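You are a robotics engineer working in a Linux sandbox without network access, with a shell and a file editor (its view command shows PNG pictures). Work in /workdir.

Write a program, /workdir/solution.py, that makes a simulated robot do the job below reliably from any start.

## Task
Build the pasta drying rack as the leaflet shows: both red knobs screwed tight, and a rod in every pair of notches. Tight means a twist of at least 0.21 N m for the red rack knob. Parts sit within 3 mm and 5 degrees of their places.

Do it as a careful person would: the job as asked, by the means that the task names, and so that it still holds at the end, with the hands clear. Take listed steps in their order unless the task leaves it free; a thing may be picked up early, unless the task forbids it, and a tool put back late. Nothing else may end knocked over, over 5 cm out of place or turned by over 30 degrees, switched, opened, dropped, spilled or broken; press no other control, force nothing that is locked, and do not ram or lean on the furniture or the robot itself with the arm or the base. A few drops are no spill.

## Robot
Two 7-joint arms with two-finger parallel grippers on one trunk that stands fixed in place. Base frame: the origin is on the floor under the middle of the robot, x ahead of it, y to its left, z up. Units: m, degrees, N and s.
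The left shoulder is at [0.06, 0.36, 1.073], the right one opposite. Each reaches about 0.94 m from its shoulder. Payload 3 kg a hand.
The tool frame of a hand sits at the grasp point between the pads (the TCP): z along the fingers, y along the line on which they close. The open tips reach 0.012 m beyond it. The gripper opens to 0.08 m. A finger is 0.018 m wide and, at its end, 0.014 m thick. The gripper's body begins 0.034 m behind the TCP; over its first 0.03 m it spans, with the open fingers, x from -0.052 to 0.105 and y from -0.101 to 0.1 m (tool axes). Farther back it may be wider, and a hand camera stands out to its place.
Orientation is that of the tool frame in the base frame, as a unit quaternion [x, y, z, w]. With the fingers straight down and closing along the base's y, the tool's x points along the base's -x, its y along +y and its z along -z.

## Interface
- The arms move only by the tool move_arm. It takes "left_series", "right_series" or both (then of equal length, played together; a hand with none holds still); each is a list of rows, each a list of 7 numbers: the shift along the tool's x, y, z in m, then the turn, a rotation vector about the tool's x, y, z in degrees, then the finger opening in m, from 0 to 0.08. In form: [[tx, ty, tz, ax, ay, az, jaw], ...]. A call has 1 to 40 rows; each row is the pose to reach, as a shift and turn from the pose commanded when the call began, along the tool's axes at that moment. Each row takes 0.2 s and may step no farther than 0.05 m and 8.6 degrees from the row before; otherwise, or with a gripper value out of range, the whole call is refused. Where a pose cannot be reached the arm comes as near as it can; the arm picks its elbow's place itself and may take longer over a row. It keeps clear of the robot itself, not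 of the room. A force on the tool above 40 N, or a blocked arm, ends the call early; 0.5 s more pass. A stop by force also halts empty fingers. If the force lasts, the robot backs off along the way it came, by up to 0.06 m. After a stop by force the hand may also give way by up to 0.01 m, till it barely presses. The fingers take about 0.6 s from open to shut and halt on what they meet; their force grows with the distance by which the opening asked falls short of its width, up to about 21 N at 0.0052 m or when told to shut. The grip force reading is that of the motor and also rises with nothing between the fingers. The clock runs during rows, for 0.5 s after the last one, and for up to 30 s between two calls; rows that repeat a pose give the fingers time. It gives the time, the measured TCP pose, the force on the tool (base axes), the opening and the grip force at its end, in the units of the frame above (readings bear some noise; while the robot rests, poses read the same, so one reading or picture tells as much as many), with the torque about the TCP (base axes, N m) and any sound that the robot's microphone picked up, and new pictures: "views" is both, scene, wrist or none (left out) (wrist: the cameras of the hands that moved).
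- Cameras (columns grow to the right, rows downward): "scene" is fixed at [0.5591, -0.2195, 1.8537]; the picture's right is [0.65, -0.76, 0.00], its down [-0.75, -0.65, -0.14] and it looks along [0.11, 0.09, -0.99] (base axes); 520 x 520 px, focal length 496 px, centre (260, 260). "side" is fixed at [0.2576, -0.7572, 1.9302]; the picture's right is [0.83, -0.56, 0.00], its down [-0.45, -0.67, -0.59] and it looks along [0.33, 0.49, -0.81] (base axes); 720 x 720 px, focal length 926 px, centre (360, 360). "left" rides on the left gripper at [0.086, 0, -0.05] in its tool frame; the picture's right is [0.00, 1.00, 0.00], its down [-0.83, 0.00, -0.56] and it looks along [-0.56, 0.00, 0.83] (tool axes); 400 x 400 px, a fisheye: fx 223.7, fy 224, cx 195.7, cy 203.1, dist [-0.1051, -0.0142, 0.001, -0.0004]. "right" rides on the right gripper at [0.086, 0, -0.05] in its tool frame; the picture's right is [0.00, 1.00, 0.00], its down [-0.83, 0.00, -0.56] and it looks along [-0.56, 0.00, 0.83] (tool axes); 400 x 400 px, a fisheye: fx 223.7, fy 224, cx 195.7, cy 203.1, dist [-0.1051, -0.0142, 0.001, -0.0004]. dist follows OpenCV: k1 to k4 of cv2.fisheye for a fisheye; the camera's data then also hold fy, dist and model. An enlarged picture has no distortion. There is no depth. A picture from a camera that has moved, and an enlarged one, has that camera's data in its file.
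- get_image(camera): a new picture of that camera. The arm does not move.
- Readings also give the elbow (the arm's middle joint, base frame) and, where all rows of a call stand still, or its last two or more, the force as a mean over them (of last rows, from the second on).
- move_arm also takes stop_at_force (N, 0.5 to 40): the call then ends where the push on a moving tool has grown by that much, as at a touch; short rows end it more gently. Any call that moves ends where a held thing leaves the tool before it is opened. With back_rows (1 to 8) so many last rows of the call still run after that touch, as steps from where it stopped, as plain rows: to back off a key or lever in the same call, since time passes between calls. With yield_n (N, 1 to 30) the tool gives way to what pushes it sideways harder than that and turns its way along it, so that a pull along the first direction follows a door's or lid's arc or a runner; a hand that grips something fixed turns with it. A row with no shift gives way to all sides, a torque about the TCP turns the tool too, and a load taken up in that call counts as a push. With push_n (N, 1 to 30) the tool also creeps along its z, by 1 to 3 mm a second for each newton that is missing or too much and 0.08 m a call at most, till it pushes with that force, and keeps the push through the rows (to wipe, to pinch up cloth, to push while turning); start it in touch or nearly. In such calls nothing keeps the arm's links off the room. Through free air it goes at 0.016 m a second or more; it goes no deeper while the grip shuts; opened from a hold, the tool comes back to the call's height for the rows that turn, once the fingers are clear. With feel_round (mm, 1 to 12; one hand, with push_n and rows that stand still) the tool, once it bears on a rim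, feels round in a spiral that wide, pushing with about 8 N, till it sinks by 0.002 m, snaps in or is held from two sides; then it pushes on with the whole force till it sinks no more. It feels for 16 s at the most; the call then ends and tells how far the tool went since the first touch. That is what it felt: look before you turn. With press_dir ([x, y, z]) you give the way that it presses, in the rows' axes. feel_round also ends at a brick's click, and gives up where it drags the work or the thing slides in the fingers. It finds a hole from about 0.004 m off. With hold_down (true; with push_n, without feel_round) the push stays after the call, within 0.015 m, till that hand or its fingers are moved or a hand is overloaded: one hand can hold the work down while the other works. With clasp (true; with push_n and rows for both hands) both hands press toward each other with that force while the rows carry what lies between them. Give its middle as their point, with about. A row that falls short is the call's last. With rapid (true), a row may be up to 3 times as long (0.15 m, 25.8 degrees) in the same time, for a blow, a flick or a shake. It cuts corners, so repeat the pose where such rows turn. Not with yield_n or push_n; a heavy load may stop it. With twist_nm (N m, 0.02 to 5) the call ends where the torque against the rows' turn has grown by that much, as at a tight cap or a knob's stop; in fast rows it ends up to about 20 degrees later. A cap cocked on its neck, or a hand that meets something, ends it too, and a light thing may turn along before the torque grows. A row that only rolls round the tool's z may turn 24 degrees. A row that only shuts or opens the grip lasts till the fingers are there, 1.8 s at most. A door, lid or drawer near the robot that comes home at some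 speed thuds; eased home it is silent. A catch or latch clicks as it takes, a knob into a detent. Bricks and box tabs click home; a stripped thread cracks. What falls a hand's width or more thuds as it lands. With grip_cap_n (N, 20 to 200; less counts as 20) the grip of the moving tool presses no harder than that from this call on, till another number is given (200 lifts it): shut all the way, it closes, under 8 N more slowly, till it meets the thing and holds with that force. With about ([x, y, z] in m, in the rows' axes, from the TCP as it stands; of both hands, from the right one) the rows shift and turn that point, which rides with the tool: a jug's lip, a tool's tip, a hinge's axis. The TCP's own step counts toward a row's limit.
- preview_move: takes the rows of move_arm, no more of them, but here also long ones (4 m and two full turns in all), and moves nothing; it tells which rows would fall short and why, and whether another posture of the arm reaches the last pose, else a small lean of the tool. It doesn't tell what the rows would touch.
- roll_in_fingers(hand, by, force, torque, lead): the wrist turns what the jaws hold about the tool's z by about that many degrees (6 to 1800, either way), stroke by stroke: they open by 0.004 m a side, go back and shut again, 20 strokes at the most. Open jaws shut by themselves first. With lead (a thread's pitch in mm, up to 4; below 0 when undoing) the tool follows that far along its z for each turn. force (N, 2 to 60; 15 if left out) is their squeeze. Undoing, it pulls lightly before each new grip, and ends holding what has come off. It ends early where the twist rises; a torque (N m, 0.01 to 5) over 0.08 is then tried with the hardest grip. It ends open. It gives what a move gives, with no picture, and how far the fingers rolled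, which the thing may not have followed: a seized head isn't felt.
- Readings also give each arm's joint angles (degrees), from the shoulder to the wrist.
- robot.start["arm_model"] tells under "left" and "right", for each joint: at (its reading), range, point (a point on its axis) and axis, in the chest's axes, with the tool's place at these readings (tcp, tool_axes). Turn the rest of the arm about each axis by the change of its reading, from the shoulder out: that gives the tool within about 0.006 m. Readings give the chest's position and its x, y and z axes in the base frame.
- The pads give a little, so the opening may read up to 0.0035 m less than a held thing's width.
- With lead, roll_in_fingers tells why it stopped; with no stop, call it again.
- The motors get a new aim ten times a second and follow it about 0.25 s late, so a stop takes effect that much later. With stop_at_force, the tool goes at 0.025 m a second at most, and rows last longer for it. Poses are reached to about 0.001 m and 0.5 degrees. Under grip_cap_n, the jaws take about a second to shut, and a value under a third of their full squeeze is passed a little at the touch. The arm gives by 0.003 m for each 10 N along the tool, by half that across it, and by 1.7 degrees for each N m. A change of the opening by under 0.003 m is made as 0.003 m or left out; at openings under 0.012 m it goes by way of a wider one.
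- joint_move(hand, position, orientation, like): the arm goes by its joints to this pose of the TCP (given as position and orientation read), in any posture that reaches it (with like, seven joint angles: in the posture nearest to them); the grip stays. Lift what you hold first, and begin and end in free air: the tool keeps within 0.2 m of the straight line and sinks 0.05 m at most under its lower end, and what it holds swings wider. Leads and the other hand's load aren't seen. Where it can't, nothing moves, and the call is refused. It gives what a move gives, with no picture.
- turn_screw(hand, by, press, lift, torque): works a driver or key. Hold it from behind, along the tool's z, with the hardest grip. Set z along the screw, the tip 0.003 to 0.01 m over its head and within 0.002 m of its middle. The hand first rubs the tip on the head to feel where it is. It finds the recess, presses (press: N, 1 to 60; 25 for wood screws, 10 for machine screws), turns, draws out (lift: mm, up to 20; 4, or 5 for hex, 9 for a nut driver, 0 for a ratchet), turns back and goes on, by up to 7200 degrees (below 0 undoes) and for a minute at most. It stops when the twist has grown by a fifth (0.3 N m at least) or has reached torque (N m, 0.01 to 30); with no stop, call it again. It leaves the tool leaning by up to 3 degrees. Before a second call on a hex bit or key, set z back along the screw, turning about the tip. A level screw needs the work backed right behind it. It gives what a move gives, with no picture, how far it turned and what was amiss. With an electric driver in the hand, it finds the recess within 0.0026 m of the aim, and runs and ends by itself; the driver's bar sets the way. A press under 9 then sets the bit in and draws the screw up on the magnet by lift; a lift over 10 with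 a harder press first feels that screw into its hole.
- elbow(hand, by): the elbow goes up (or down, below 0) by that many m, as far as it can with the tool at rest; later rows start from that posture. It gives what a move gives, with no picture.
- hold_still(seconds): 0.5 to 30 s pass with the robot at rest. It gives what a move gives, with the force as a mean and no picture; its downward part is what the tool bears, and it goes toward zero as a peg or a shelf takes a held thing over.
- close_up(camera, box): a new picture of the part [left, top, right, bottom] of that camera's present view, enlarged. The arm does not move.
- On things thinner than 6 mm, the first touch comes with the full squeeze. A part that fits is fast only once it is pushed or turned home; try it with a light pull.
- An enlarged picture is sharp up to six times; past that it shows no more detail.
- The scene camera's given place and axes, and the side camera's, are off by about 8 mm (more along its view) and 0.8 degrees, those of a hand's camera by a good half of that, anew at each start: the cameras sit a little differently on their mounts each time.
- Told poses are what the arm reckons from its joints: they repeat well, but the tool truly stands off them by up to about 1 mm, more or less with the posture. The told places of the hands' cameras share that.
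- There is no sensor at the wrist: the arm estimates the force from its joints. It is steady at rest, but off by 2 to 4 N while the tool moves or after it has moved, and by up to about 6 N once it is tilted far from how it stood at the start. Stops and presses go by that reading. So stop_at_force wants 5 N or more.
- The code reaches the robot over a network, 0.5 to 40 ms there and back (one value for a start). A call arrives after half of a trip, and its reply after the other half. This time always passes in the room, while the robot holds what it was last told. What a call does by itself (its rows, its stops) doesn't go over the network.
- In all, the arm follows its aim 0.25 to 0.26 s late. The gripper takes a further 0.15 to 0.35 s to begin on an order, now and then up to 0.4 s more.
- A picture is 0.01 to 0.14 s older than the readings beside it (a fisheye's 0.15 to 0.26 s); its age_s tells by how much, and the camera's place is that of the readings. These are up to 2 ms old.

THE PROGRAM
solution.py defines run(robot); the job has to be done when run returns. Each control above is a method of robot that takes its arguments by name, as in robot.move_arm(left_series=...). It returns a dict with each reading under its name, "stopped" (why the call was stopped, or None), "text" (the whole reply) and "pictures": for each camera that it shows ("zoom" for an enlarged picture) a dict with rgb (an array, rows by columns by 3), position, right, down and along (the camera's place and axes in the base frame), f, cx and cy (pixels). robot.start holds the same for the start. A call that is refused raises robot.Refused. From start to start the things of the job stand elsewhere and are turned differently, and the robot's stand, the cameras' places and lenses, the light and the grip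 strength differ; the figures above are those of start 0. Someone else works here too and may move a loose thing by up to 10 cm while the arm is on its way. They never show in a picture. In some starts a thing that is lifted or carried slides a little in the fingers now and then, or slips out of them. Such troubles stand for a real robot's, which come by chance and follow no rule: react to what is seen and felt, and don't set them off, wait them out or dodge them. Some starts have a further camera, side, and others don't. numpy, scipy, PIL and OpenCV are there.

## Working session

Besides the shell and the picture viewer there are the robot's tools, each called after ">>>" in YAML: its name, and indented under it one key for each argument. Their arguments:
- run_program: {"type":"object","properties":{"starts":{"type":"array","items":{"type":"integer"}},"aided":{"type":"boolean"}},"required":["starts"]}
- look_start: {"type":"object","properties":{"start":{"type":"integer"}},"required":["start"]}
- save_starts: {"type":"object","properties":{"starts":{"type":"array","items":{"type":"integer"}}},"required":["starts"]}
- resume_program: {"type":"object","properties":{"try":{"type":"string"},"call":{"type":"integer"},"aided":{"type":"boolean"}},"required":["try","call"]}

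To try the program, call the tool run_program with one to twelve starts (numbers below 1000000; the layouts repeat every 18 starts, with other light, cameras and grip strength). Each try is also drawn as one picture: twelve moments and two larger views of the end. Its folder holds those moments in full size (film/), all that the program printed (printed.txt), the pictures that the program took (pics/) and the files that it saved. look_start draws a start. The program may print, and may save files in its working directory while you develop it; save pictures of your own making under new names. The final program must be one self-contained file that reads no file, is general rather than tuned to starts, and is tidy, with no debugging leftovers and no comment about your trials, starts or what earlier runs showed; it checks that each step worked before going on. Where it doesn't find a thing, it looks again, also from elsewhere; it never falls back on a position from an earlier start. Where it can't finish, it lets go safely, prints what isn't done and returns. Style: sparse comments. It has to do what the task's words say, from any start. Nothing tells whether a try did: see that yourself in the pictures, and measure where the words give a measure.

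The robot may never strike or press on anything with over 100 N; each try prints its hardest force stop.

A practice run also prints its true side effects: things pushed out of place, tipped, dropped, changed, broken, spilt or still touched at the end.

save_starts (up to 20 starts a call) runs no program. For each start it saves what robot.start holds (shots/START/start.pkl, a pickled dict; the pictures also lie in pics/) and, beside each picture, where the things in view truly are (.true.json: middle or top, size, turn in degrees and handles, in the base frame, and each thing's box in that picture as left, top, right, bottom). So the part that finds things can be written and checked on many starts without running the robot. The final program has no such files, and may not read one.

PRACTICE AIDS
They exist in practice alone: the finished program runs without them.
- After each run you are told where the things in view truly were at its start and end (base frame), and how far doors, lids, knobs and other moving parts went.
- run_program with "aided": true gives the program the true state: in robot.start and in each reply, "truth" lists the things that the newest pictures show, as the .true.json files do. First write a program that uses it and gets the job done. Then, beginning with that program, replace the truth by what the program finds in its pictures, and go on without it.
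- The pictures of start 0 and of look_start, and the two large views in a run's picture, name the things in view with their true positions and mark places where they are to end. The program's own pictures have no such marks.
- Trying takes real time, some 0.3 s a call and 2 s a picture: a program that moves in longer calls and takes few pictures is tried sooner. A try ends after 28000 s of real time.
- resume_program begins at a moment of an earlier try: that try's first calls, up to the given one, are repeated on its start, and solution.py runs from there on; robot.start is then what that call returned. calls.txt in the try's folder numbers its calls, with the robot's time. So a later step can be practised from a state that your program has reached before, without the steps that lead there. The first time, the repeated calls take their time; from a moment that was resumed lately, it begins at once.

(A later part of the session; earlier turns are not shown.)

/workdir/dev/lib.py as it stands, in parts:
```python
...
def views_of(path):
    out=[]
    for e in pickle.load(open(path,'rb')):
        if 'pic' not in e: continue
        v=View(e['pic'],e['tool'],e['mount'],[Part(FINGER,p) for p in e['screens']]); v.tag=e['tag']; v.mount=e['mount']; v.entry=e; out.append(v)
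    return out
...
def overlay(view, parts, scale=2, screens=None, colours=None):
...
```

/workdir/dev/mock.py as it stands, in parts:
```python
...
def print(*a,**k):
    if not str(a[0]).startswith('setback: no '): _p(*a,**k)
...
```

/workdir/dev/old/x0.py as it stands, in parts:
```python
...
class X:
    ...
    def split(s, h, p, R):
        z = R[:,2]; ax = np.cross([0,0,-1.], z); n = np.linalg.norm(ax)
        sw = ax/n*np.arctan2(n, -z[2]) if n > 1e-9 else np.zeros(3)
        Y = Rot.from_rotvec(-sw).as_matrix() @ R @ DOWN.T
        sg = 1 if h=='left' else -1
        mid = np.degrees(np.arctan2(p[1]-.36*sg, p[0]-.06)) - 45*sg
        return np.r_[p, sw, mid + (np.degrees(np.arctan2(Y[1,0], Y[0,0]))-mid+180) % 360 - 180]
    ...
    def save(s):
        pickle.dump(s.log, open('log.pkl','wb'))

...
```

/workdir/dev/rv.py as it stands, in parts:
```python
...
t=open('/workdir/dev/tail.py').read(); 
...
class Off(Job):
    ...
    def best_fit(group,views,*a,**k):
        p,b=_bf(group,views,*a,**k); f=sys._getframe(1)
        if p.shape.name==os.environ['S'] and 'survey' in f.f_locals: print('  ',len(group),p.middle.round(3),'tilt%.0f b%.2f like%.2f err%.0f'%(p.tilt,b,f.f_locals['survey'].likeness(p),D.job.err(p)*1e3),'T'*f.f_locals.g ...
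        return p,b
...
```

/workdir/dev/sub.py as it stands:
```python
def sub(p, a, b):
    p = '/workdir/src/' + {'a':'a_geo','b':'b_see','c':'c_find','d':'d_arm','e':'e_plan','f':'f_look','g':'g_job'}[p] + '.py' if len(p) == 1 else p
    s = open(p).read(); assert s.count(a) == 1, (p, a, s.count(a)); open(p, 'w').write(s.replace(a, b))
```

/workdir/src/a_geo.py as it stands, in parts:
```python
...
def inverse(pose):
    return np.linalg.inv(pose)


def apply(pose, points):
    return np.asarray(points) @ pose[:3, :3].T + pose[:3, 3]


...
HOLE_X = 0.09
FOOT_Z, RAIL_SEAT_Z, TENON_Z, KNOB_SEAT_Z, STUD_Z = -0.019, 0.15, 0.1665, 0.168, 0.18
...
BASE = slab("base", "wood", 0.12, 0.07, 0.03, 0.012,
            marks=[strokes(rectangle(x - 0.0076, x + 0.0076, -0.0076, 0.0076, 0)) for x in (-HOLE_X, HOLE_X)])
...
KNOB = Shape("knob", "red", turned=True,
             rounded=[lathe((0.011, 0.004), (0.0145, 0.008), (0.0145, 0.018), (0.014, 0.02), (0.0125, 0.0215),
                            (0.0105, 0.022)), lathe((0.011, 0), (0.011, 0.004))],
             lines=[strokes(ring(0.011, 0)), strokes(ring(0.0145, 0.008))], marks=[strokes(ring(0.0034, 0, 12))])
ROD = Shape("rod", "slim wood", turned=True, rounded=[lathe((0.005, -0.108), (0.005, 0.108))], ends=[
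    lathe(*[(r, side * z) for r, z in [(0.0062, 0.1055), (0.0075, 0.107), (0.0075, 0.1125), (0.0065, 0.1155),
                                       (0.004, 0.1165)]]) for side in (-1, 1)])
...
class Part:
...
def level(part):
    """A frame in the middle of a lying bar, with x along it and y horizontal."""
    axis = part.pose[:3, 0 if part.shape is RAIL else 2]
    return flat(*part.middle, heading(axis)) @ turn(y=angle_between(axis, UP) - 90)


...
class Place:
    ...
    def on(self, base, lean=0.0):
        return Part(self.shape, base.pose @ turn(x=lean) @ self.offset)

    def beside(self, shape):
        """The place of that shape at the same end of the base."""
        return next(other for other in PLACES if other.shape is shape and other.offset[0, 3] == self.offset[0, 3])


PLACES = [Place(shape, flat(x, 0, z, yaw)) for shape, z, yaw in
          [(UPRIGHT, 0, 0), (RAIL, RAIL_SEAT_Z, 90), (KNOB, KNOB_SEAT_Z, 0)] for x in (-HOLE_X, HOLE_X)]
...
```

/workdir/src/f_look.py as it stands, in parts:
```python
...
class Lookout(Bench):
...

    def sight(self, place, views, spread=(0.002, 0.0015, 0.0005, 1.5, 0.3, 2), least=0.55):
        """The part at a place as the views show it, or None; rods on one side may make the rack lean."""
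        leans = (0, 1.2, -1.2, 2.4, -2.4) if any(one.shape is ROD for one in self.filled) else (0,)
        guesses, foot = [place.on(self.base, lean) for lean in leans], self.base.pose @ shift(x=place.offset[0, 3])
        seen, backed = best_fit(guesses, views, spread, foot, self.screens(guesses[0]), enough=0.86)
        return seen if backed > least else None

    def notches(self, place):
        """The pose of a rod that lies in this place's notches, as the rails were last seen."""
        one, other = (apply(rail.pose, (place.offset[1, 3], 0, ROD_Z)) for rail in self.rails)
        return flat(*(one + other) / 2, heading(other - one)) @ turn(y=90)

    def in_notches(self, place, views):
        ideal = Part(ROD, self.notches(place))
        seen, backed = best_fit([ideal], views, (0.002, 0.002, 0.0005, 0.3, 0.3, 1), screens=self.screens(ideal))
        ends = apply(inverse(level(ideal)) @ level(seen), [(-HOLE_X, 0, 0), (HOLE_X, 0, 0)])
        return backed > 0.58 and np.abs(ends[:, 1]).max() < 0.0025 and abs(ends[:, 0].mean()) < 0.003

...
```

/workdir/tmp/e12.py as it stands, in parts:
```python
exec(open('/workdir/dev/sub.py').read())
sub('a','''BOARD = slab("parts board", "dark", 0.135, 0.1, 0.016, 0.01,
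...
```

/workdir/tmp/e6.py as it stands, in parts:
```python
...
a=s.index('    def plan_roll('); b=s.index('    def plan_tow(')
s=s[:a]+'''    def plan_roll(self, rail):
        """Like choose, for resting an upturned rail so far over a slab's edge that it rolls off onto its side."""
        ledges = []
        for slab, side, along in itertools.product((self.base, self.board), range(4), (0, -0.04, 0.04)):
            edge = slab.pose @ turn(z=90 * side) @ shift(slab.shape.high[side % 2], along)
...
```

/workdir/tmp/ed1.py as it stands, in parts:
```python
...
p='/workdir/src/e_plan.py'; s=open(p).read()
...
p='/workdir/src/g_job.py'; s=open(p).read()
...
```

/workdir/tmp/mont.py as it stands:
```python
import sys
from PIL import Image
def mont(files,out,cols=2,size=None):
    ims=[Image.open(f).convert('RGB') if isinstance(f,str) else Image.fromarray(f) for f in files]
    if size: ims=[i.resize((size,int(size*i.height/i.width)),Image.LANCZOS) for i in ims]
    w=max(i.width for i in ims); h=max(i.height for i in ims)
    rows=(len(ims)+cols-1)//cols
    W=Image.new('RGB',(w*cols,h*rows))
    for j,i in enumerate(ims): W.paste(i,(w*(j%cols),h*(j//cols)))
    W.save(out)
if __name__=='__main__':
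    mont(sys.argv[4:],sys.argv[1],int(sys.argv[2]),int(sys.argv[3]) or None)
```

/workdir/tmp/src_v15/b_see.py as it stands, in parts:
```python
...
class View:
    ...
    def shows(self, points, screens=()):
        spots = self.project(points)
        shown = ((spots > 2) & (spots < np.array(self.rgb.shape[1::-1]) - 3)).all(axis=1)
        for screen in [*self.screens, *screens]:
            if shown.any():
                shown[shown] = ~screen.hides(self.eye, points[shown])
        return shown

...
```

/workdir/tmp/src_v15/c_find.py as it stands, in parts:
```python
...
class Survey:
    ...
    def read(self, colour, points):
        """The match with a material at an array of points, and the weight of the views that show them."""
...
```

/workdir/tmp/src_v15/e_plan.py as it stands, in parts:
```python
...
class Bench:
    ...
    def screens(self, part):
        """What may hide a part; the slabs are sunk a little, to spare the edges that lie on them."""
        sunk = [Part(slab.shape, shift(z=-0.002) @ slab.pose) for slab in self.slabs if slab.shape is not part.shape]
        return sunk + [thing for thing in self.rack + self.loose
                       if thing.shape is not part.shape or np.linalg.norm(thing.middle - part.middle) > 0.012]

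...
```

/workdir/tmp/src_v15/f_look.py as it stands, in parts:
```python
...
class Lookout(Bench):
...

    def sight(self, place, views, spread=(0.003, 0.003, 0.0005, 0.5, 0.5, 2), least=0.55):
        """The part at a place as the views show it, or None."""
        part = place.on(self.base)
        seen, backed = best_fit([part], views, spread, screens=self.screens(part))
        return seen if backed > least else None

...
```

```bash
cd /workdir && head -30 dev/rv.py && cat dev/mk.sh && cat > tmp/t5.py <<'EOF'
src=open('/workdir/dev/rv.py').read().split("if os.environ.get('S')")[0]; exec(src)
VAR={'A':(0.002,0.0015,0.0005,1.5,0.3,2),'B':(0.002,0.0015,0.0005,0.6,0.3,2),'C':(0.002,0.002,0.0005,0.4,0.4,2),'D':(0.003,0.002,0.0005,0.6,0.5,2)}
for run in sys.argv[1:]:
  V=views_of(f'runs/{run}/log.pkl')
  for i,v in enumerate(V):
    if 'rack_view<measure' not in v.tag: continue
    T=v.entry['truth']; F=v.entry['fits']; job=Off.__new__(Off); job.board=job.tray=None; job.loose=[]
    job.base=Part(BASE,[p for n,p0,p,b in F if n=='base'][0]); rods=[np.array(t['centre']) for t in T if t['name']=='drying rod']
    job.filled=PLACES[:6]+[p for p in PLACES[6:] if any(np.linalg.norm(p.on(job.base).middle-r)<.012 for r in rods)]
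    out=[]
    for k,sp in VAR.items():
      R=[job.sight(p,[v],sp) for p in PLACES[2:4]]; rails=[np.array(t['centre']) for t in T if 'rail' in t['name']]
      job.rails=R; e=[min(np.linalg.norm(r.middle-c) for c in rails)*1e3 if r else -1 for r in R]
      out.append('%s %4.1f %4.1f %s %s'%(k,*e,'/'.join('%.1f'%r.tilt for r in R if r),(''.join('+-'[not job.in_notches(p,[v])] for p in job.filled[6:]) if all(R) else '').count('-')))
    print(run[-3:],i,len(job.filled)-6,' | '.join(out))
EOF
timeout 550 python tmp/t5.py 054_start127 054_start125 052_start121
```

```text
exec(open('/workdir/dev/lib.py').read())
import re
SHAPES=dict(SH)
t=open('/workdir/dev/tail.py').read(); 
class D: job=None
exec(t[t.index('def unplain'):t.index('def snapshot')])
KEY={'upright':UPRIGHT,'notched rail':RAIL,'knob':KNOB,'drying rod':ROD}
def truths(views):
    T=[]
    for v in views:
        for t in v.entry['truth'] or []:
            for k,s in KEY.items():
                if k in t['name'] and not any(s is o and np.linalg.norm(np.subtract(c,t['centre']))<.004 for o,c,_ in T): T.append((s,np.array(t['centre']),t))
    return T
class Off(Job):
    def sweep(self): return [(None,v) for v in self.V[:7]]
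    def rack_view(self,arm):
        v=self.V[7]; self.base,b=fit(self.base,[v],(0.003,0.003,0,0,0,1.5),screens=self.rack); return v
    def view_of(self,*a,**k): return self.V[8]
    def inspect_rack(self):
        if 'rack_view' not in self.V[7].tag: return self.V[6],[]
        r=super().inspect_rack(); self.notes.append('filled%s strays%d'%([PLACES.index(p) for p in self.filled],len(r[1]))); return r
    def err(self,part):
        return min([np.linalg.norm(c-part.middle) for s,c,_ in self.T if s is part.shape],default=1)
    def examine(self,part):
        e=self.err(part); self.notes.append('%s%s%.0f'%(part.shape.name[:3],'~' if e<.02 else '!',e*1e3)+('@%.2f,%.2f'%tuple(part.middle[:2]) if e>.02 else ''))
        if e>.02: self.forget(part)
if os.environ.get('S'):
    _bf=best_fit
    def best_fit(group,views,*a,**k):
#!/bin/sh
# mk.sh [python settings] [experiment file] ; mk.sh final
cd /workdir; cat src/[a-z]_*.py > solution.py
if [ "$1" != final ]; then cat dev/tail.py >> solution.py; echo "$1" >> solution.py; [ -n "$2" ] && cat dev/$2.py >> solution.py; fi
python3 -m py_compile solution.py
127 67 0 A  0.6  0.7 0.1/0.1 0 | B  0.6  0.7 0.1/0.1 0 | C  0.6  0.6 0.1/0.1 0 | D  0.6  0.7 0.2/0.0 0
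127 71 1 A  0.6  0.3 0.1/0.1 0 | B  0.7  0.2 0.1/0.5 0 | C  0.7  0.3 0.1/0.0 0 | D  0.7  0.2 0.1/0.6 0
127 75 2 A  0.5  0.1 1.3/1.2 0 | B  0.6  0.2 0.8/0.9 0 | C  0.7  0.2 0.4/0.5 0 | D  0.6  0.3 0.6/0.1 0
127 79 3 A  0.5  0.5 1.8/1.1 0 | B  0.5  0.5 2.0/0.9 0 | C  0.5  0.4 2.2/0.4 0 | D  0.5  0.5 2.1/0.7 0
127 84 4 A  1.0  0.8 1.8/1.8 0 | B  1.2  0.8 1.2/1.7 0 | C  1.1  0.8 1.5/1.5 0 | D  1.0  0.9 1.7/1.6 0
127 89 5 A  1.1  0.6 1.9/1.5 0 | B  1.1  0.4 1.8/2.2 0 | C  1.2  0.7 1.5/1.4 0 | D  1.2  1.4 1.7/0.6 0
127 93 6 A  0.1 11.4 2.3/0.2 6 | B  0.1  0.7 2.4/3.3 1 | C  0.3  0.6 1.5/2.8 0 | D  0.5  0.6 1.0/2.2 0
127 103 6 A  2.5 11.3 1.2/0.8 6 | B  2.2  0.9 1.4/2.6 0 | C  2.2  2.2 1.3/1.4 0 | D  2.3  2.2 1.3/1.6 0
127 113 6 A  1.4  0.4 1.4/2.5 0 | B  1.6  0.6 1.4/2.5 0 | C  1.4  0.6 1.3/2.4 0 | D  0.5  0.7 2.3/2.5 0
127 117 7 A  0.5  2.1 0.2/1.0 0 | B  1.7  2.0 1.6/1.0 1 | C  1.6  2.0 2.1/1.1 1 | D  1.5  2.3 1.8/1.8 1
125 48 0 A  0.6  1.7 0.4/0.1 0 | B  0.5  1.7 0.2/0.1 0 | C  0.5  1.7 0.1/0.1 0 | D  0.5  1.7 0.2/0.1 0
125 52 1 A  1.0  1.1 0.1/0.1 0 | B  1.0  1.3 0.1/0.5 0 | C  1.0  1.1 0.1/0.0 0 | D  1.0  1.2 0.1/0.1 0
125 56 2 A  1.0  1.4 0.3/0.1 0 | B  0.9  1.4 0.1/0.1 0 | C  0.9  1.4 0.1/0.0 0 | D  0.9  1.4 0.1/0.1 0
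125 60 3 A  0.7  1.3 1.4/0.4 0 | B  0.7  1.3 1.5/0.4 0 | C  0.8  1.4 1.3/0.2 0 | D  0.8  1.3 1.4/0.3 0
125 64 4 A  0.5  1.2 1.8/0.7 0 | B  0.6  1.3 2.1/0.5 0 | C  0.4  1.3 1.4/0.2 0 | D  0.5  1.3 1.5/0.4 0
125 69 5 A  1.2  1.3 1.9/0.7 0 | B  1.3  1.3 2.1/0.5 0 | C  1.3  1.4 2.3/0.2 0 | D  1.2  1.4 2.2/0.4 0
125 73 6 A  1.4  1.2 0.6/0.1 0 | B  1.6  1.2 1.3/0.1 0 | C  1.4  1.2 1.0/0.0 0 | D  1.4  1.2 0.8/0.1 0
125 78 7 A  0.3  1.3 0.5/0.2 0 | B  0.4  2.1 0.7/0.7 0 | C  0.5  2.4 1.0/1.0 0 | D  0.4  1.2 0.8/0.7 0
125 82 8 A  0.4  2.6 0.5/0.7 0 | B  0.5  2.7 0.8/0.9 0 | C  0.5  2.7 1.0/1.1 0 | D  0.4  2.6 0.8/0.9 0
121 126 0 A  0.9  1.1 0.1/0.1 0 | B  0.9  1.1 0.1/0.0 0 | C  0.9  1.1 0.1/0.0 0 | D  0.9  1.1 0.1/0.0 0
121 130 1 A  0.9  0.7 0.1/0.2 0 | B  0.9  1.0 0.1/0.6 0 | C  1.0  1.3 0.1/1.8 0 | D  0.9  0.7 0.1/0.0 0
121 141 1 A  1.4  0.7 0.2/0.3 0 | B  1.3  0.9 1.1/1.1 0 | C  1.3  0.8 1.8/0.9 0 | D  1.4  0.8 1.4/0.7 0
121 145 2 A  1.6  0.8 0.3/0.2 0 | B  1.6  0.8 1.2/0.5 0 | C  1.6  0.8 0.9/0.0 0 | D  1.5  0.9 1.5/1.3 0
121 149 3 A  1.1  1.2 1.4/0.8 0 | B  1.1  1.2 1.0/0.6 0 | C  1.1  1.5 1.3/2.1 0 | D  1.1  1.0 1.4/0.2 0
121 153 4 A  0.9  1.4 2.0/1.7 0 | B  0.9  1.3 2.2/1.5 1 | C  0.9  1.3 2.3/2.2 1 | D  0.9  1.3 2.2/1.4 1
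121 157 5 A  2.0  1.4 1.2/2.1 2 | B  0.9  1.5 2.3/2.2 2 | C  2.0  1.5 1.2/2.3 1 | D  0.8  1.4 2.3/1.6 1
121 161 6 A  1.5  1.1 0.6/0.1 0 | B  1.8  1.1 1.6/0.0 0 | C  1.8  1.1 2.1/0.0 0 | D  1.7  1.1 1.8/0.1 0
121 165 7 A  2.0  0.5 0.7/0.1 0 | B  1.5  0.6 0.9/0.1 0 | C  1.5  0.5 1.1/0.1 0 | D  2.5  0.5 1.7/0.1 0
121 170 8 A  3.2  1.4 0.7/0.6 0 | B  3.4  1.5 1.0/0.8 0 | C  3.4  1.3 1.1/0.0 0 | D  3.4  1.8 1.1/1.8 0
```

```bash
cd /workdir && cat > tmp/t6.py <<'EOF'
src=open('/workdir/dev/rv.py').read().split("if os.environ.get('S')")[0]; exec(src)
sp=(0.002,0.0015,0.0005,0.6,0.3,2)
for run,idx in (('052_start121',(149,153,157,161)),('054_start127',(93,117))):
  V=views_of(f'runs/{run}/log.pkl')
  for i in idx:
    v=V[i]
    T=v.entry['truth']; F=v.entry['fits']; job=Off.__new__(Off); job.board=job.tray=None; job.loose=[]
    job.base=Part(BASE,[p for n,p0,p,b in F if n=='base'][0]); rods=[np.array(t['centre']) for t in T if t['name']=='drying rod']
    job.filled=PLACES[:6]+[p for p in PLACES[6:] if any(np.linalg.norm(p.on(job.base).middle-r)<.012 for r in rods)]
    R=[job.sight(p,[v],sp) for p in PLACES[2:4]]; job.rails=R
    rails=[np.array(t['centre']) for t in T if 'rail' in t['name']]
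    B=inverse(job.base.pose)
    print(run,i,'rails seen',[(apply(B,r.middle)*1e3).round(1).tolist() for r in R],'true',[(apply(B,c)*1e3).round(1).tolist() for c in rails])
    for p in job.filled[6:]:
        ideal = Part(ROD, job.notches(p))
        seen, backed = best_fit([ideal], [v], (0.002, 0.002, 0.0005, 0.3, 0.3, 1), screens=job.screens(ideal))
        ends = apply(inverse(level(ideal)) @ level(seen), [(-HOLE_X, 0, 0), (HOLE_X, 0, 0)])
        t=min(rods,key=lambda r:np.linalg.norm(r-ideal.middle))
        print('   y=%4.0f backed %.2f'%(p.offset[1,3]*1e3,backed),'ends y',(ends[:,1]*1e3).round(1),'x %.1f'%(ends[:,0].mean()*1e3),'ideal-true',(apply(B,ideal.middle)*1e3-apply(B,t)*1e3).round(1),'true',(apply(B,t)*1e3).round(1))
EOF
timeout 550 python tmp/t6.py
```

```text
052_start121 149 rails seen [[-90.1, 4.6, 159.0], [90.6, 3.1, 159.0]] true [[-89.1, 4.8, 158.5], [91.6, 2.7, 158.5]]
   y=  56 backed 0.62 ends y [ 0.1 -0. ] x 0.4 ideal-true [-0.8  0.2  1.2] true [  0.8  59.7 162.5]
   y=  82 backed 0.70 ends y [0.4 0.6] x 0.0 ideal-true [-1.7 -0.6  1.8] true [  1.6  86.5 161.5]
   y= 108 backed 0.64 ends y [-0.9 -0.2] x -0.4 ideal-true [-0.9 -0.1  1.4] true [  0.6 112.1 161.5]
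052_start121 153 rails seen [[-89.8, 5.6, 158.9], [90.6, 4.7, 158.9]] true [[-89.0, 5.6, 158.5], [91.7, 4.1, 158.5]]
   y=  30 backed 0.58 ends y [1.3 0.6] x 0.2 ideal-true [-0.8 -0.5  1.1] true [  0.8  35.8 162.5]
   y=  56 backed 0.62 ends y [-0.4  0.1] x -0.1 ideal-true [-1.4 -0.5  1.4] true [  1.1  61.7 161.5]
   y=  82 backed 0.73 ends y [0.2 0.3] x 0.4 ideal-true [-1.9 -0.4  0.7] true [  1.4  87.7 161.5]
   y= 108 backed 0.73 ends y [-1.  -0.6] x -0.1 ideal-true [-2.   0.5  1. ] true [  1.2 112.7 160.5]
052_start121 157 rails seen [[-89.0, 5.9, 158.9], [91.6, 5.8, 159.0]] true [[-88.3, 6.0, 158.5], [92.9, 5.3, 158.5]]
   y= -30 backed 0.76 ends y [-0.4 -0.2] x 0.5 ideal-true [-1.  -0.4  1.1] true [  2.6 -23.5 164.5]
   y=  30 backed 0.55 ends y [1.5 0.9] x -0.2 ideal-true [-1.1 -0.9  0.8] true [  2.1  37.  162.5]
   y=  56 backed 0.57 ends y [-0.1 -0.3] x -0.0 ideal-true [-1.2  0.   0.8] true [  1.9  62.  161.5]
   y=  82 backed 0.76 ends y [-0.   0.4] x 0.4 ideal-true [-1.7  0.1  0.7] true [  2.2  88.  160.5]
   y= 108 backed 0.74 ends y [-0.9 -0.2] x 0.0 ideal-true [-2.3  0.1 -0.3] true [  2.5 113.9 160.5]
052_start121 161 rails seen [[-90.2, 2.0, 159.0], [90.5, 0.2, 159.0]] true [[-88.8, 1.0, 158.5], [91.5, 0.5, 158.5]]
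   y= -56 backed 0.83 ends y [-1.3  0.4] x -0.3 ideal-true [0.4 0.2 1.7] true [  0.3 -55.  163.5]
   y= -30 backed 0.70 ends y [-1.5  0.1] x 0.4 ideal-true [-1.1  0.7  1.4] true [  1.5 -29.5 163.5]
   y=  30 backed 0.62 ends y [-1.6  0.4] x 0.0 ideal-true [-1.3  0.3  0.5] true [  1.1  30.9 163.5]
   y=  56 backed 0.71 ends y [-1.2  0. ] x -0.3 ideal-true [-0.5  0.7  0.2] true [  0.1  56.5 163.5]
   y=  82 backed 0.77 ends y [-0.7  0.7] x 1.4 ideal-true [-1.6 -0.1 -0.2] true [  0.9  83.3 163.5]
   y= 108 backed 0.69 ends y [-1.2  0.2] x 0.2 ideal-true [-1.7  0.8 -0.6] true [  0.8 108.3 163.5]
054_start127 93 rails seen [[-90.7, -6.8, 159.0], [89.9, -10.9, 158.8]] true [[89.4, -11.1, 158.9], [-90.7, -6.9, 158.9]]
   y=-108 backed 0.82 ends y [-0.5 -0.5] x 1.4 ideal-true [-2.6  0.3  0.2] true [  -1.  -117.3  159.9]
   y= -82 backed 0.84 ends y [-0.4 -0. ] x 1.2 ideal-true [-1.6  0.2  0.3] true [ -1.2 -91.2 160.9]
   y= -56 backed 0.64 ends y [-0.1 -0.5] x 0.6 ideal-true [-0.6  0.1  0.3] true [ -1.4 -65.1 161.9]
   y= -30 backed 0.67 ends y [-0.3 -0.2] x 0.7 ideal-true [-1.6  0.1  0.3] true [  0.3 -39.2 162.9]
   y=  30 backed 0.78 ends y [-0.1  0.6] x 0.4 ideal-true [-1.  -0.1  0.7] true [  1.4  20.9 164.9]
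   y=  56 backed 0.74 ends y [-0.  -0.5] x 0.4 ideal-true [ 0.  -0.2  0.7] true [  1.2  47.  165.9]
054_start127 117 rails seen [[-89.6, -2.4, 158.9], [91.0, -1.8, 159.0]] true [[90.8, 0.3, 158.8], [-89.5, -0.6, 158.8]]
   y=-108 backed 0.58 ends y [1.2 0.6] x 1.3 ideal-true [-2.  -1.7 -1.8] true [   2.2 -108.4  163.8]
   y= -82 backed 0.71 ends y [1.8 1.2] x 0.9 ideal-true [-1.2 -1.8 -1.2] true [  1.5 -82.3 163.8]
   y= -56 backed 0.68 ends y [1.5 1.3] x 0.2 ideal-true [-0.4 -1.9 -0.6] true [  0.8 -56.3 163.8]
   y= -30 backed 0.74 ends y [2.2 2. ] x 0.7 ideal-true [-0.6 -1.9 -0. ] true [  1.1 -30.2 163.8]
   y=  30 backed 0.73 ends y [2.1 1.8] x 0.8 ideal-true [-0.3 -2.   1.3] true [  1.2  29.8 163.8]
   y=  56 backed 0.81 ends y [2.5 1.9] x 0.6 ideal-true [-0.5 -2.1  1.9] true [  1.5  55.9 163.8]
   y=  82 backed 0.85 ends y [1.7 1. ] x 0.1 ideal-true [ 0.4 -1.2  1.5] true [  0.7  80.9 164.8]
```

```bash
cd /workdir && python - <<'EOF'
exec(open('/workdir/dev/sub.py').read())
sub('f','spread=(0.002, 0.0015, 0.0005, 1.5, 0.3, 2)','spread=(0.002, 0.0015, 0.0005, 0.6, 0.3, 2)')
EOF
ls runs | tail -30; cat dev/lib.py | head -20; cat > tmp/t7.py <<'EOF'
src=open('/workdir/dev/rv.py').read().split("if os.environ.get('S')")[0]; exec(src)
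P=[];A=[];E=[]
for run in sys.argv[1:]:
  V=views_of(f'runs/{run}/log.pkl'); pr=[];ab=[]
  for i,v in enumerate(V):
    if 'rack_view<measure' not in v.tag: continue
    T=v.entry['truth']; F=v.entry['fits']; job=Off.__new__(Off); job.board=job.tray=None; job.loose=[]
    job.base=Part(BASE,[p for n,p0,p,b in F if n=='base'][0]); rods=[np.array(t['centre']) for t in T if t['name']=='drying rod']
    job.filled=PLACES[:6]+[p for p in PLACES[6:] if any(np.linalg.norm(p.on(job.base).middle-r)<.012 for r in rods)]
    R=[job.sight(p,[v]) for p in PLACES[2:4]]; job.rails=R
    if not all(R): print(run,i,'rail missing'); continue
    rails=[np.array(t['centre']) for t in T if 'rail' in t['name']]
    E+=[min(np.linalg.norm(r.middle-c) for c in rails)*1e3 for r in R]
    for p in PLACES[6:]:
        ideal = Part(ROD, job.notches(p))
        seen, backed = best_fit([ideal], [v], (0.002, 0.002, 0.0005, 0.3, 0.3, 1), screens=job.screens(ideal))
        ends = apply(inverse(level(ideal)) @ level(seen), [(-HOLE_X, 0, 0), (HOLE_X, 0, 0)])
        (pr if p in job.filled else ab).append((backed,np.abs(ends[:,1]).max()*1e3,abs(ends[:,0].mean())*1e3))
  pr=np.array(pr);ab=np.array(ab)
  ok=ab[(ab[:,1]<3)&(ab[:,2]<3.5)]
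  print(run,'present',len(pr),'lowest',np.sort(pr[:,0])[:4].round(2),'y',np.sort(pr[:,1])[-3:].round(1),'x',np.sort(pr[:,2])[-3:].round(1),'| absent highest',np.sort(ab[:,0])[-3:].round(2),'near',np.sort(ok[:,0])[-3:].round(2),'rail err',np.sort(E)[-2:].round(1),flush=True);E=[]
EOF
(timeout 560 python tmp/t7.py 054_start115 054_start125 054_start126 052_start121 > tmp/o1.txt 2>&1 &) ; timeout 560 python tmp/t7.py 054_start127 054_start128 054_start129 > tmp/o2.txt 2>&1; sleep 20; cat tmp/o1.txt tmp/o2.txt
```

```text
048_start59
049_start100
049_start101
049_start102
049_start103
049_start104
049_start105
050_start51
051_start106
051_start107
051_start108
051_start109
051_start121
051_start123
052_start106
052_start107
052_start110
052_start121
053_start111
053_start112
053_start113
053_start114
053_start115
053_start116
054_start115
054_start125
054_start126
054_start127
054_start128
054_start129
import pickle, json, glob, sys, time, os
sys.path.insert(0,'/workdir/tmp')
from mont import mont
for f in sorted(glob.glob('/workdir/src/[a-z]_*.py')): exec(compile(open(f).read(), f, 'exec'))
np.set_printoptions(suppress=True, linewidth=200, precision=4)
def views_of(path):
    out=[]
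    for e in pickle.load(open(path,'rb')):
        if 'pic' not in e: continue
        v=View(e['pic'],e['tool'],e['mount'],[Part(FINGER,p) for p in e['screens']]); v.tag=e['tag']; v.mount=e['mount']; v.entry=e; out.append(v)
    return out
def truth_of(start):
    T={}
    j=json.load(open(f'/workdir/shots/{start}/pics/000_scene.true.json'))
    for t in (j if isinstance(j,list) else j['things']): T.setdefault(t['name'],[]).append(t)
    return T
def overlay(view, parts, scale=2, screens=None, colours=None):
    im=cv2.resize(view.rgb,None,fx=scale,fy=scale,interpolation=cv2.INTER_CUBIC)
    for k,p in enumerate(parts):
        pts,w,m=p.shape.edges(apply(inverse(p.pose),view.eye),3/view.f)
054_start115 present 41 lowest [0.66 0.68 0.69 0.69] y [1.6 1.6 2.1] x [0.8 0.9 0.9] | absent highest [0.48 0.49 0.52] near [0.43 0.45 0.47] rail err [2.  2.7]
054_start125 present 36 lowest [0.72 0.73 0.74 0.76] y [1.7 1.7 1.9] x [1.1 1.2 1.3] | absent highest [0.46 0.46 0.56] near [0.35 0.35 0.43] rail err [2.  2.7]
054_start126 present 36 lowest [0.71 0.72 0.72 0.72] y [2.4 2.6 2.7] x [0.6 0.6 0.8] | absent highest [0.43 0.43 0.44] near [0.42 0.42 0.44] rail err [1.2 2.4]
052_start121 present 37 lowest [0.54 0.57 0.59 0.59] y [2.2 2.2 2.2] x [0.6 1.1 1.3] | absent highest [0.45 0.45 0.51] near [0.41 0.45 0.51] rail err [2.5 3.4]
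054_start127 present 40 lowest [0.42 0.43 0.44 0.47] y [2.6 2.6 3. ] x [1.5 1.7 1.7] | absent highest [0.52 0.52 0.53] near [0.5  0.52 0.52] rail err [ 2.3 11.4]
054_start128 present 36 lowest [0.58 0.67 0.69 0.71] y [1.6 1.7 1.8] x [0.9 1.  1. ] | absent highest [0.51 0.53 0.53] near [0.5  0.51 0.53] rail err [1.4 1.6]
054_start129 present 36 lowest [0.61 0.72 0.73 0.75] y [2.9 3.  3. ] x [1.2 1.2 1.5] | absent highest [0.44 0.44 0.49] near [0.41 0.44 0.49] rail err [3.6 3.6]
```

```bash
cd /workdir && sed -n 285,345p src/a_geo.py && grep -n "def screens" -A8 src/e_plan.py
```

```text
        if near.any():
            distances[near] = self.shape.distance(columns.compress(near, axis=1))
        return distances

    def range_of(self, x, y):
        """How far a spot on the table lies outside this slab."""
        return self.distance(np.array([[x, y, self.pose[2, 3] - 0.002]]))[0]

    def gap(self, things):
        points = apply(self.pose, self.shape.cover)
        return min(thing.distance(points).min() for thing in things)


def resting(shape, attitude, x, y, floor):
    """The part in this attitude with its middle over (x, y), lying on a floor."""
    middle = apply(attitude, shape.middle)
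    return Part(shape, shift(x - middle[0], y - middle[1], floor - Part(shape, attitude).lowest) @ attitude)


def level(part):
    """A frame in the middle of a lying bar, with x along it and y horizontal."""
    axis = part.pose[:3, 0 if part.shape is RAIL else 2]
    return flat(*part.middle, heading(axis)) @ turn(y=angle_between(axis, UP) - 90)


def squared(part):
    """A lying bar as it will sit between the pads, which even out its roll."""
    if part.shape is KNOB or part.standing:
        return part
    frame = level(part)
    roll = heading((inverse(frame) @ part.pose)[1:3, 1])
    excess = roll if part.shape is ROD else wrap(roll, 90)
    return Part(part.shape, frame @ turn(x=-excess) @ inverse(frame) @ part.pose)


def evened(pose):
    """The rotation that sets the steepest axis of a pose upright."""
    axis = pose[:3, np.abs(pose[2, :3]).argmax()]
    axis = axis * np.sign(axis[2])
    return turn(*unit(np.cross(axis, UP)) * angle_between(axis, UP))


class Place:
    """Where a part belongs, in the frame of the rack's base."""

    def __init__(self, shape, offset):
        self.shape, self.offset = shape, offset

    def on(self, base, lean=0.0):
        return Part(self.shape, base.pose @ turn(x=lean) @ self.offset)

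    def beside(self, shape):
        """The place of that shape at the same end of the base."""
        return next(other for other in PLACES if other.shape is shape and other.offset[0, 3] == self.offset[0, 3])


PLACES = [Place(shape, flat(x, 0, z, yaw)) for shape, z, yaw in
          [(UPRIGHT, 0, 0), (RAIL, RAIL_SEAT_Z, 90), (KNOB, KNOB_SEAT_Z, 0)] for x in (-HOLE_X, HOLE_X)]
PLACES += [Place(ROD, shift(0, y, RAIL_SEAT_Z + ROD_Z) @ turn(y=90)) for y in NOTCH_X]


94:    def screens(self, part):
95-        """What may hide a part; the slabs are sunk a little, to spare the edges that lie on them."""
96-        sunk = [Part(slab.shape, shift(z=-0.002) @ slab.pose) for slab in self.slabs if slab.shape is not part.shape]
97-        return sunk + [thing for thing in self.rack + self.loose
98-                       if thing.shape is not part.shape or np.linalg.norm(thing.middle - part.middle) > 0.012]
99-
100-    def room(self, points, things, radii=0.0):
101-        """The least distance of points from the table and from things, up to 0.025 m."""
102-        low, high = points.min(axis=0) - np.max(radii) - 0.025, points.max(axis=0) + np.max(radii) + 0.025
```

```bash
cd /workdir && cp src/f_look.py tmp/f_look_leanB.py && cp tmp/src_v15/f_look.py src/f_look.py && python - <<'EOF'
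exec(open('/workdir/dev/sub.py').read())
sub('f','''    def sight(self, place, views, spread=(0.003, 0.003, 0.0005, 0.5, 0.5, 2), least=0.55):
        """The part at a place as the views show it, or None."""
        part = place.on(self.base)
''','''    def lean(self, place, views):
        """By how much rods on one side make the rack lean at this end, as the knob there shows."""
        if place.shape is ROD or not any(one.shape is ROD for one in self.filled):
            return 0.0
        knob = place.beside(KNOB).on(self.base)
        knob, backed = best_fit([knob], views, (0.001, 0.004, 0.0005, 0, 0, 0), knob.pose)
        return -np.degrees((inverse(self.base.pose) @ knob.pose)[1, 3] / KNOB_SEAT_Z) * (backed > 0.5)

    def sight(self, place, views, spread=(0.002, 0.002, 0.0005, 0.5, 0.5, 2), least=0.55):
        """The part at a place as the views show it, or None."""
        part = place.on(self.base, self.lean(place, views))
''')
EOF
(timeout 560 python tmp/t7.py 054_start115 054_start125 054_start126 052_start121 > tmp/o1.txt 2>&1 &) ; timeout 560 python tmp/t7.py 054_start127 054_start128 054_start129 > tmp/o2.txt 2>&1; sleep 15; cat tmp/o1.txt tmp/o2.txt
```

```text
054_start115 present 41 lowest [0.66 0.66 0.68 0.68] y [1.  1.1 1.4] x [0.6 0.7 0.9] | absent highest [0.48 0.48 0.49] near [0.42 0.45 0.46] rail err [2.  2.4]
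054_start125 present 36 lowest [0.72 0.73 0.74 0.74] y [0.9 0.9 1. ] x [1.1 1.1 1.4] | absent highest [0.44 0.46 0.47] near [0.34 0.36 0.36] rail err [1.7 1.8]
054_start126 present 36 lowest [0.71 0.71 0.72 0.72] y [1.2 1.3 1.3] x [0.6 0.6 0.7] | absent highest [0.43 0.44 0.44] near [0.43 0.44 0.44] rail err [1.2 1.3]
052_start121 present 37 lowest [0.54 0.55 0.56 0.6 ] y [1.5 1.6 1.8] x [0.7 0.9 0.9] | absent highest [0.44 0.46 0.47] near [0.44 0.46 0.47] rail err [1.7 2.9]
054_start127 93 rail missing
054_start127 present 34 lowest [0.48 0.51 0.52 0.53] y [1.8 1.8 2.6] x [1.6 1.7 1.7] | absent highest [0.52 0.53 0.55] near [0.49 0.52 0.53] rail err [ 1.5 11.6]
054_start128 present 36 lowest [0.59 0.67 0.71 0.72] y [1.  1.1 2. ] x [0.9 1.  1.1] | absent highest [0.5  0.51 0.51] near [0.5  0.51 0.51] rail err [1.4 1.6]
054_start129 present 36 lowest [0.65 0.71 0.72 0.73] y [2.9 3.  3.1] x [1.1 1.3 1.4] | absent highest [0.42 0.43 0.49] near [0.39 0.42 0.49] rail err [3.3 3.5]
```

```bash
cd /workdir && cat > tmp/t8.py <<'EOF'
src=open('/workdir/dev/rv.py').read().split("if os.environ.get('S')")[0]; exec(src)
ims=[]
for run,idx in (('054_start127',(89,93,103,113)),('054_start129',None)):
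  V=views_of(f'runs/{run}/log.pkl')
  for i in idx or [i for i,v in enumerate(V) if 'rack_view<measure' in v.tag]:
    v=V[i]
    if 'rack_view' not in v.tag: continue
    T=v.entry['truth']; F=v.entry['fits']; job=Off.__new__(Off); job.board=job.tray=None; job.loose=[]
    job.base=Part(BASE,[p for n,p0,p,b in F if n=='base'][0]); rods=[np.array(t['centre']) for t in T if t['name']=='drying rod']
    job.filled=PLACES[:6]+[p for p in PLACES[6:] if any(np.linalg.norm(p.on(job.base).middle-r)<.012 for r in rods)]
    B=inverse(job.base.pose)
    K=[best_fit([p.on(job.base)],[v],(0.001,0.004,0.0005,0,0,0),p.on(job.base).pose) for p in PLACES[4:6]]
    R=[job.sight(p,[v],least=0) for p in PLACES[2:4]]
    print(run,i,len(job.filled)-6,'knobs',[((apply(B,k.middle)*1e3).round(1)[:2].tolist(),round(b,2)) for k,b in K],'true',[(apply(B,np.array(t['centre']))*1e3).round(1)[:2].tolist() for t in T if 'knob' in t['name']],'rails',[(apply(B,r.middle)*1e3).round(1)[:2].tolist() for r in R],'true',[(apply(B,np.array(t['centre']))*1e3).round(1)[:2].tolist() for t in T if 'rail' in t['name']])
    if (run,i) in (('054_start127',93),) or run=='054_start129' and len(job.filled)==12: ims.append(overlay(v,R+[k for k,b in K],1))
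from PIL import Image
Image.fromarray(np.hstack([cv2.resize(np.asarray(im),(800,800)) for im in ims])).save('tmp/a.png')
EOF
timeout 550 python tmp/t8.py
```

```text
054_start127 89 5 knobs [([-89.9, -7.1], np.float32(0.87)), ([90.4, -6.0], np.float32(0.98))] true [[-89.9, -7.3], [90.4, -5.7]] rails [[-89.9, -6.4], [90.8, -5.6]] true [[90.4, -5.7], [-89.9, -7.3]]
054_start127 93 6 knobs [([-90.5, -7.3], np.float32(0.83)), ([89.7, -11.8], np.float32(0.98))] true [[-90.8, -7.9], [89.4, -12.1]] rails [[-90.7, -7.0], [91.0, 0.1]] true [[89.4, -11.1], [-90.7, -6.9]]
054_start127 103 6 knobs [([-90.0, 3.2], np.float32(0.6)), ([89.8, -8.8], np.float32(0.99))] true [[-90.2, -7.5], [90.0, -9.5]] rails [[-91.1, 5.1], [90.0, -8.7]] true [[90.0, -8.5], [-90.1, -6.5]]
054_start127 113 6 knobs [([-89.9, -6.0], np.float32(0.79)), ([90.0, -7.8], np.float32(0.8))] true [[-89.8, -6.9], [90.4, -8.5]] rails [[-90.1, -5.4], [90.8, -7.3]] true [[90.4, -7.5], [-89.8, -5.9]]
054_start129 63 0 knobs [([-89.9, -1.9], np.float32(0.84)), ([90.4, -0.8], np.float32(0.61))] true [[92.7, -1.3], [-87.3, 1.0]] rails [[-89.9, -1.3], [92.2, -0.8]] true [[-87.3, 1.0], [92.7, -1.3]]
054_start129 67 1 knobs [([-89.6, -1.9], np.float32(0.88)), ([90.3, -0.5], np.float32(0.39))] true [[93.1, -1.6], [-86.9, 1.0]] rails [[-89.3, -1.2], [92.8, -0.9]] true [[-86.9, 1.0], [93.1, -1.6]]
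054_start129 71 2 knobs [([-89.6, -1.6], np.float32(0.88)), ([90.6, -0.9], np.float32(0.61))] true [[92.7, -1.6], [-87.2, 1.0]] rails [[-89.8, -0.7], [92.3, -0.8]] true [[-87.2, 1.0], [92.7, -1.6]]
054_start129 75 3 knobs [([-89.8, -2.2], np.float32(0.83)), ([90.7, -1.2], np.float32(0.49))] true [[92.7, -1.9], [-87.6, -0.2]] rails [[-89.7, -0.8], [92.4, -1.0]] true [[-87.6, -0.2], [92.7, -1.9]]
054_start129 79 4 knobs [([-89.7, -3.6], np.float32(0.88)), ([90.4, -1.3], np.float32(0.56))] true [[92.7, -2.2], [-87.7, -0.4]] rails [[-89.6, -1.8], [92.7, -1.5]] true [[-87.7, -0.4], [92.7, -2.2]]
054_start129 83 5 knobs [([-89.8, -2.1], np.float32(0.8)), ([90.8, -1.1], np.float32(0.59))] true [[93.2, -2.0], [-86.8, 0.8]] rails [[-89.8, -0.3], [92.4, -1.4]] true [[-86.8, 0.8], [92.8, -2.9]]
054_start129 87 6 knobs [([-89.6, -1.7], np.float32(0.88)), ([90.6, -1.1], np.float32(0.61))] true [[92.6, -1.2], [-87.4, 1.6]] rails [[-89.6, -0.3], [92.4, -0.8]] true [[-87.4, 1.6], [92.6, -1.2]]
054_start129 91 7 knobs [([-89.3, -1.5], np.float32(0.98)), ([90.8, -1.0], np.float32(0.49))] true [[92.9, -1.2], [-87.1, 1.3]] rails [[-89.2, -0.4], [92.7, -0.6]] true [[-87.1, 1.3], [92.9, -1.2]]
054_start129 96 8 knobs [([-89.5, -2.2], np.float32(0.93)), ([90.2, -0.8], np.float32(0.56))] true [[92.8, -1.6], [-87.1, 1.0]] rails [[-89.2, -0.7], [92.5, -1.0]] true [[-87.1, 1.0], [92.8, -1.6]]
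```

View /workdir/tmp/a.png

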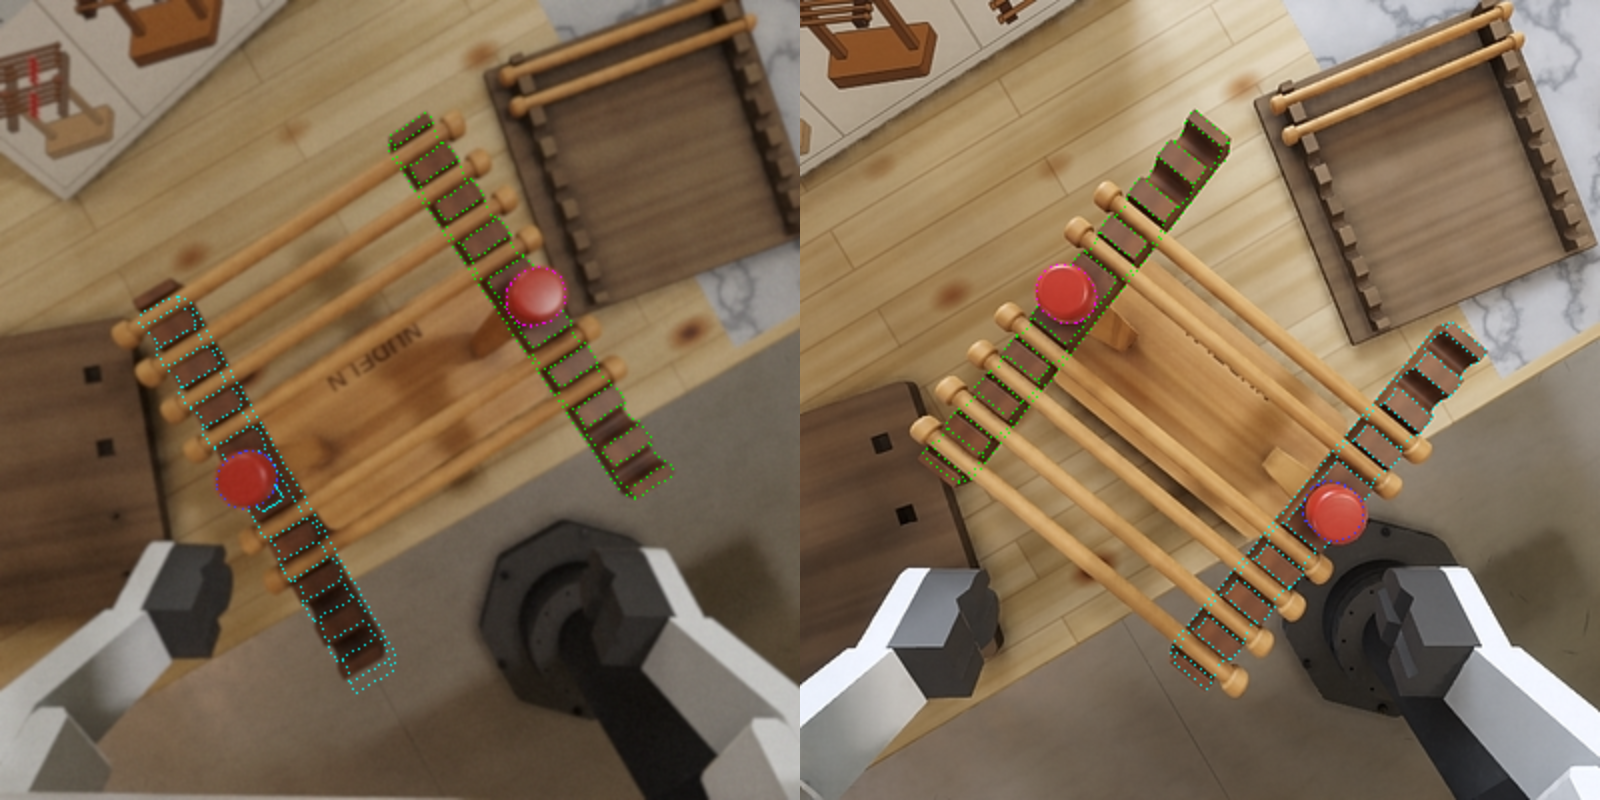

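```bash
cd /workdir && grep -n "def red_middle" -A16 src/*.py; sed -i 's/for run,idx in ((.*$/for run,idx in (("054_start129",(83,87,96)),):/; s/job.sight(p,\[v\],sp)/job.sight(p,[v])/' tmp/t6.py && timeout 500 python tmp/t6.py; grep -n "^==\|PRINT" runs/054_start129/log.txt | tail -5; cat runs/054_start129/printed.txt | tail
```

```text
src/c_find.py:187:def red_middle(view, point):
src/c_find.py-188-    """Where the red patch nearest to a point lies, at that point's height."""
src/c_find.py-189-    red, green, _ = np.moveaxis(np.log(cv2.GaussianBlur(np.float32(view.rgb), (0, 0), 1.5) + 6), 2, 0)
src/c_find.py-190-    _, _, sizes, middles = cv2.connectedComponentsWithStats(np.uint8(red - green > 0.85))
src/c_find.py-191-    least = (0.012 * view.f / np.linalg.norm(point - view.eye)) ** 2
src/c_find.py-192-    middles = middles[1:][sizes[1:, cv2.CC_STAT_AREA] > least]
src/c_find.py-193-    if not len(middles):
src/c_find.py-194-        return point
src/c_find.py-195-    middle = middles[np.linalg.norm(middles - view.project(point), axis=1).argmin()]
src/c_find.py-196-    ray = view.camera[:3, :3] @ np.r_[middle - view.centre, view.f]
src/c_find.py-197-    return view.eye + ray * (point[2] - view.eye[2]) / ray[2]
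src/c_find.py-198-
src/c_find.py-199-
054_start129 83 rails seen [[-89.8, -0.3, 159.1], [92.4, -1.4, 159.3]] true [[-86.8, 0.8, 159.5], [92.8, -2.9, 159.5]]
   y=-108 backed 0.84 ends y [-2.6 -1.6] x 0.6 ideal-true [-2.4  0.1 -0.7] true [   3.8 -109.   164.5]
   y= -82 backed 0.73 ends y [-3.  -1.7] x -0.8 ideal-true [ 0.5  0.4 -0.4] true [  0.8 -83.3 164.5]
   y= -56 backed 0.84 ends y [-1.5 -0.4] x -0.3 ideal-true [-0.1 -0.2 -0.2] true [  1.4 -56.7 164.5]
   y= -30 backed 0.79 ends y [-1.8 -0.9] x -0.5 ideal-true [ 0.6 -0.2 -0. ] true [  0.7 -30.7 164.5]
   y=  30 backed 0.81 ends y [-0.5 -0.2] x -0.8 ideal-true [-0.8  0.4  0.5] true [  2.1  28.7 164.5]
054_start129 87 rails seen [[-89.6, -0.3, 159.1], [92.4, -0.8, 159.2]] true [[-87.4, 1.6, 159.5], [92.6, -1.2, 159.5]]
   y=-108 backed 0.84 ends y [-2.4 -1.8] x 0.1 ideal-true [-1.5 -0.3 -1. ] true [   3.3 -108.2  164.5]
   y= -82 backed 0.74 ends y [-2.9 -1.6] x -0.9 ideal-true [ 1.4 -0.1 -0.7] true [  0.3 -82.5 164.5]
   y= -56 backed 0.81 ends y [-1.2 -0.4] x 0.3 ideal-true [ 0.7 -0.7 -0.5] true [  0.9 -55.9 164.5]
   y= -30 backed 0.79 ends y [-1.4 -0.7] x -0.6 ideal-true [ 1.3 -0.7 -0.2] true [  0.2 -29.9 164.5]
   y=  30 backed 0.78 ends y [-0.5 -0.1] x -0.7 ideal-true [ 0.3 -1.4  0.5] true [  1.   30.8 164.5]
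   y=  56 backed 0.89 ends y [-0.6 -0.5] x -1.2 ideal-true [-0.6  0.2  0.7] true [  1.8  55.2 164.5]
054_start129 96 rails seen [[-89.2, -0.7, 159.1], [92.5, -1.0, 159.3]] true [[-87.1, 1.0, 159.5], [92.8, -1.6, 159.5]]
   y=-108 backed 0.83 ends y [-2.  -1.6] x 0.4 ideal-true [-1.1 -0.5 -1. ] true [   2.6 -108.4  164.5]
   y= -82 backed 0.61 ends y [-2.5 -1.7] x -1.0 ideal-true [ 1.9 -0.3 -0.7] true [ -0.3 -82.6 164.5]
   y= -56 backed 0.83 ends y [-1.  -0.3] x 0.4 ideal-true [ 0.5 -0.5 -0.4] true [  1.1 -56.4 164.5]
   y= -30 backed 0.78 ends y [-1.2 -0.7] x -0.7 ideal-true [ 1.2 -0.5 -0.1] true [  0.4 -30.4 164.5]
   y=  30 backed 0.81 ends y [-0.1  0.1] x -1.0 ideal-true [ 0.5 -1.2  0.5] true [  1.2  30.3 164.5]
   y=  56 backed 0.88 ends y [-0.3 -0.4] x -1.4 ideal-true [-0.6 -0.5  0.8] true [  2.3  55.6 164.5]
   y=  82 backed 0.89 ends y [-0.2 -0. ] x -0.4 ideal-true [-0.7 -0.1  1.1] true [  2.5  81.2 164.5]
   y= 108 backed 0.85 ends y [0.3 0.2] x -0.6 ideal-true [-1.3 -0.7  1.4] true [  3.1 107.8 164.5]
1113:== mount call 601 real 1315 ['place13']
1148:== advance call 626 real 1351 []
1149:== inspect_rack call 626 real 1351 []
1172:== let_go call 633 real 1363 []
1175:PRINT the rack is built
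[635] the rack is built
calls 635 views 99 real 1366
```

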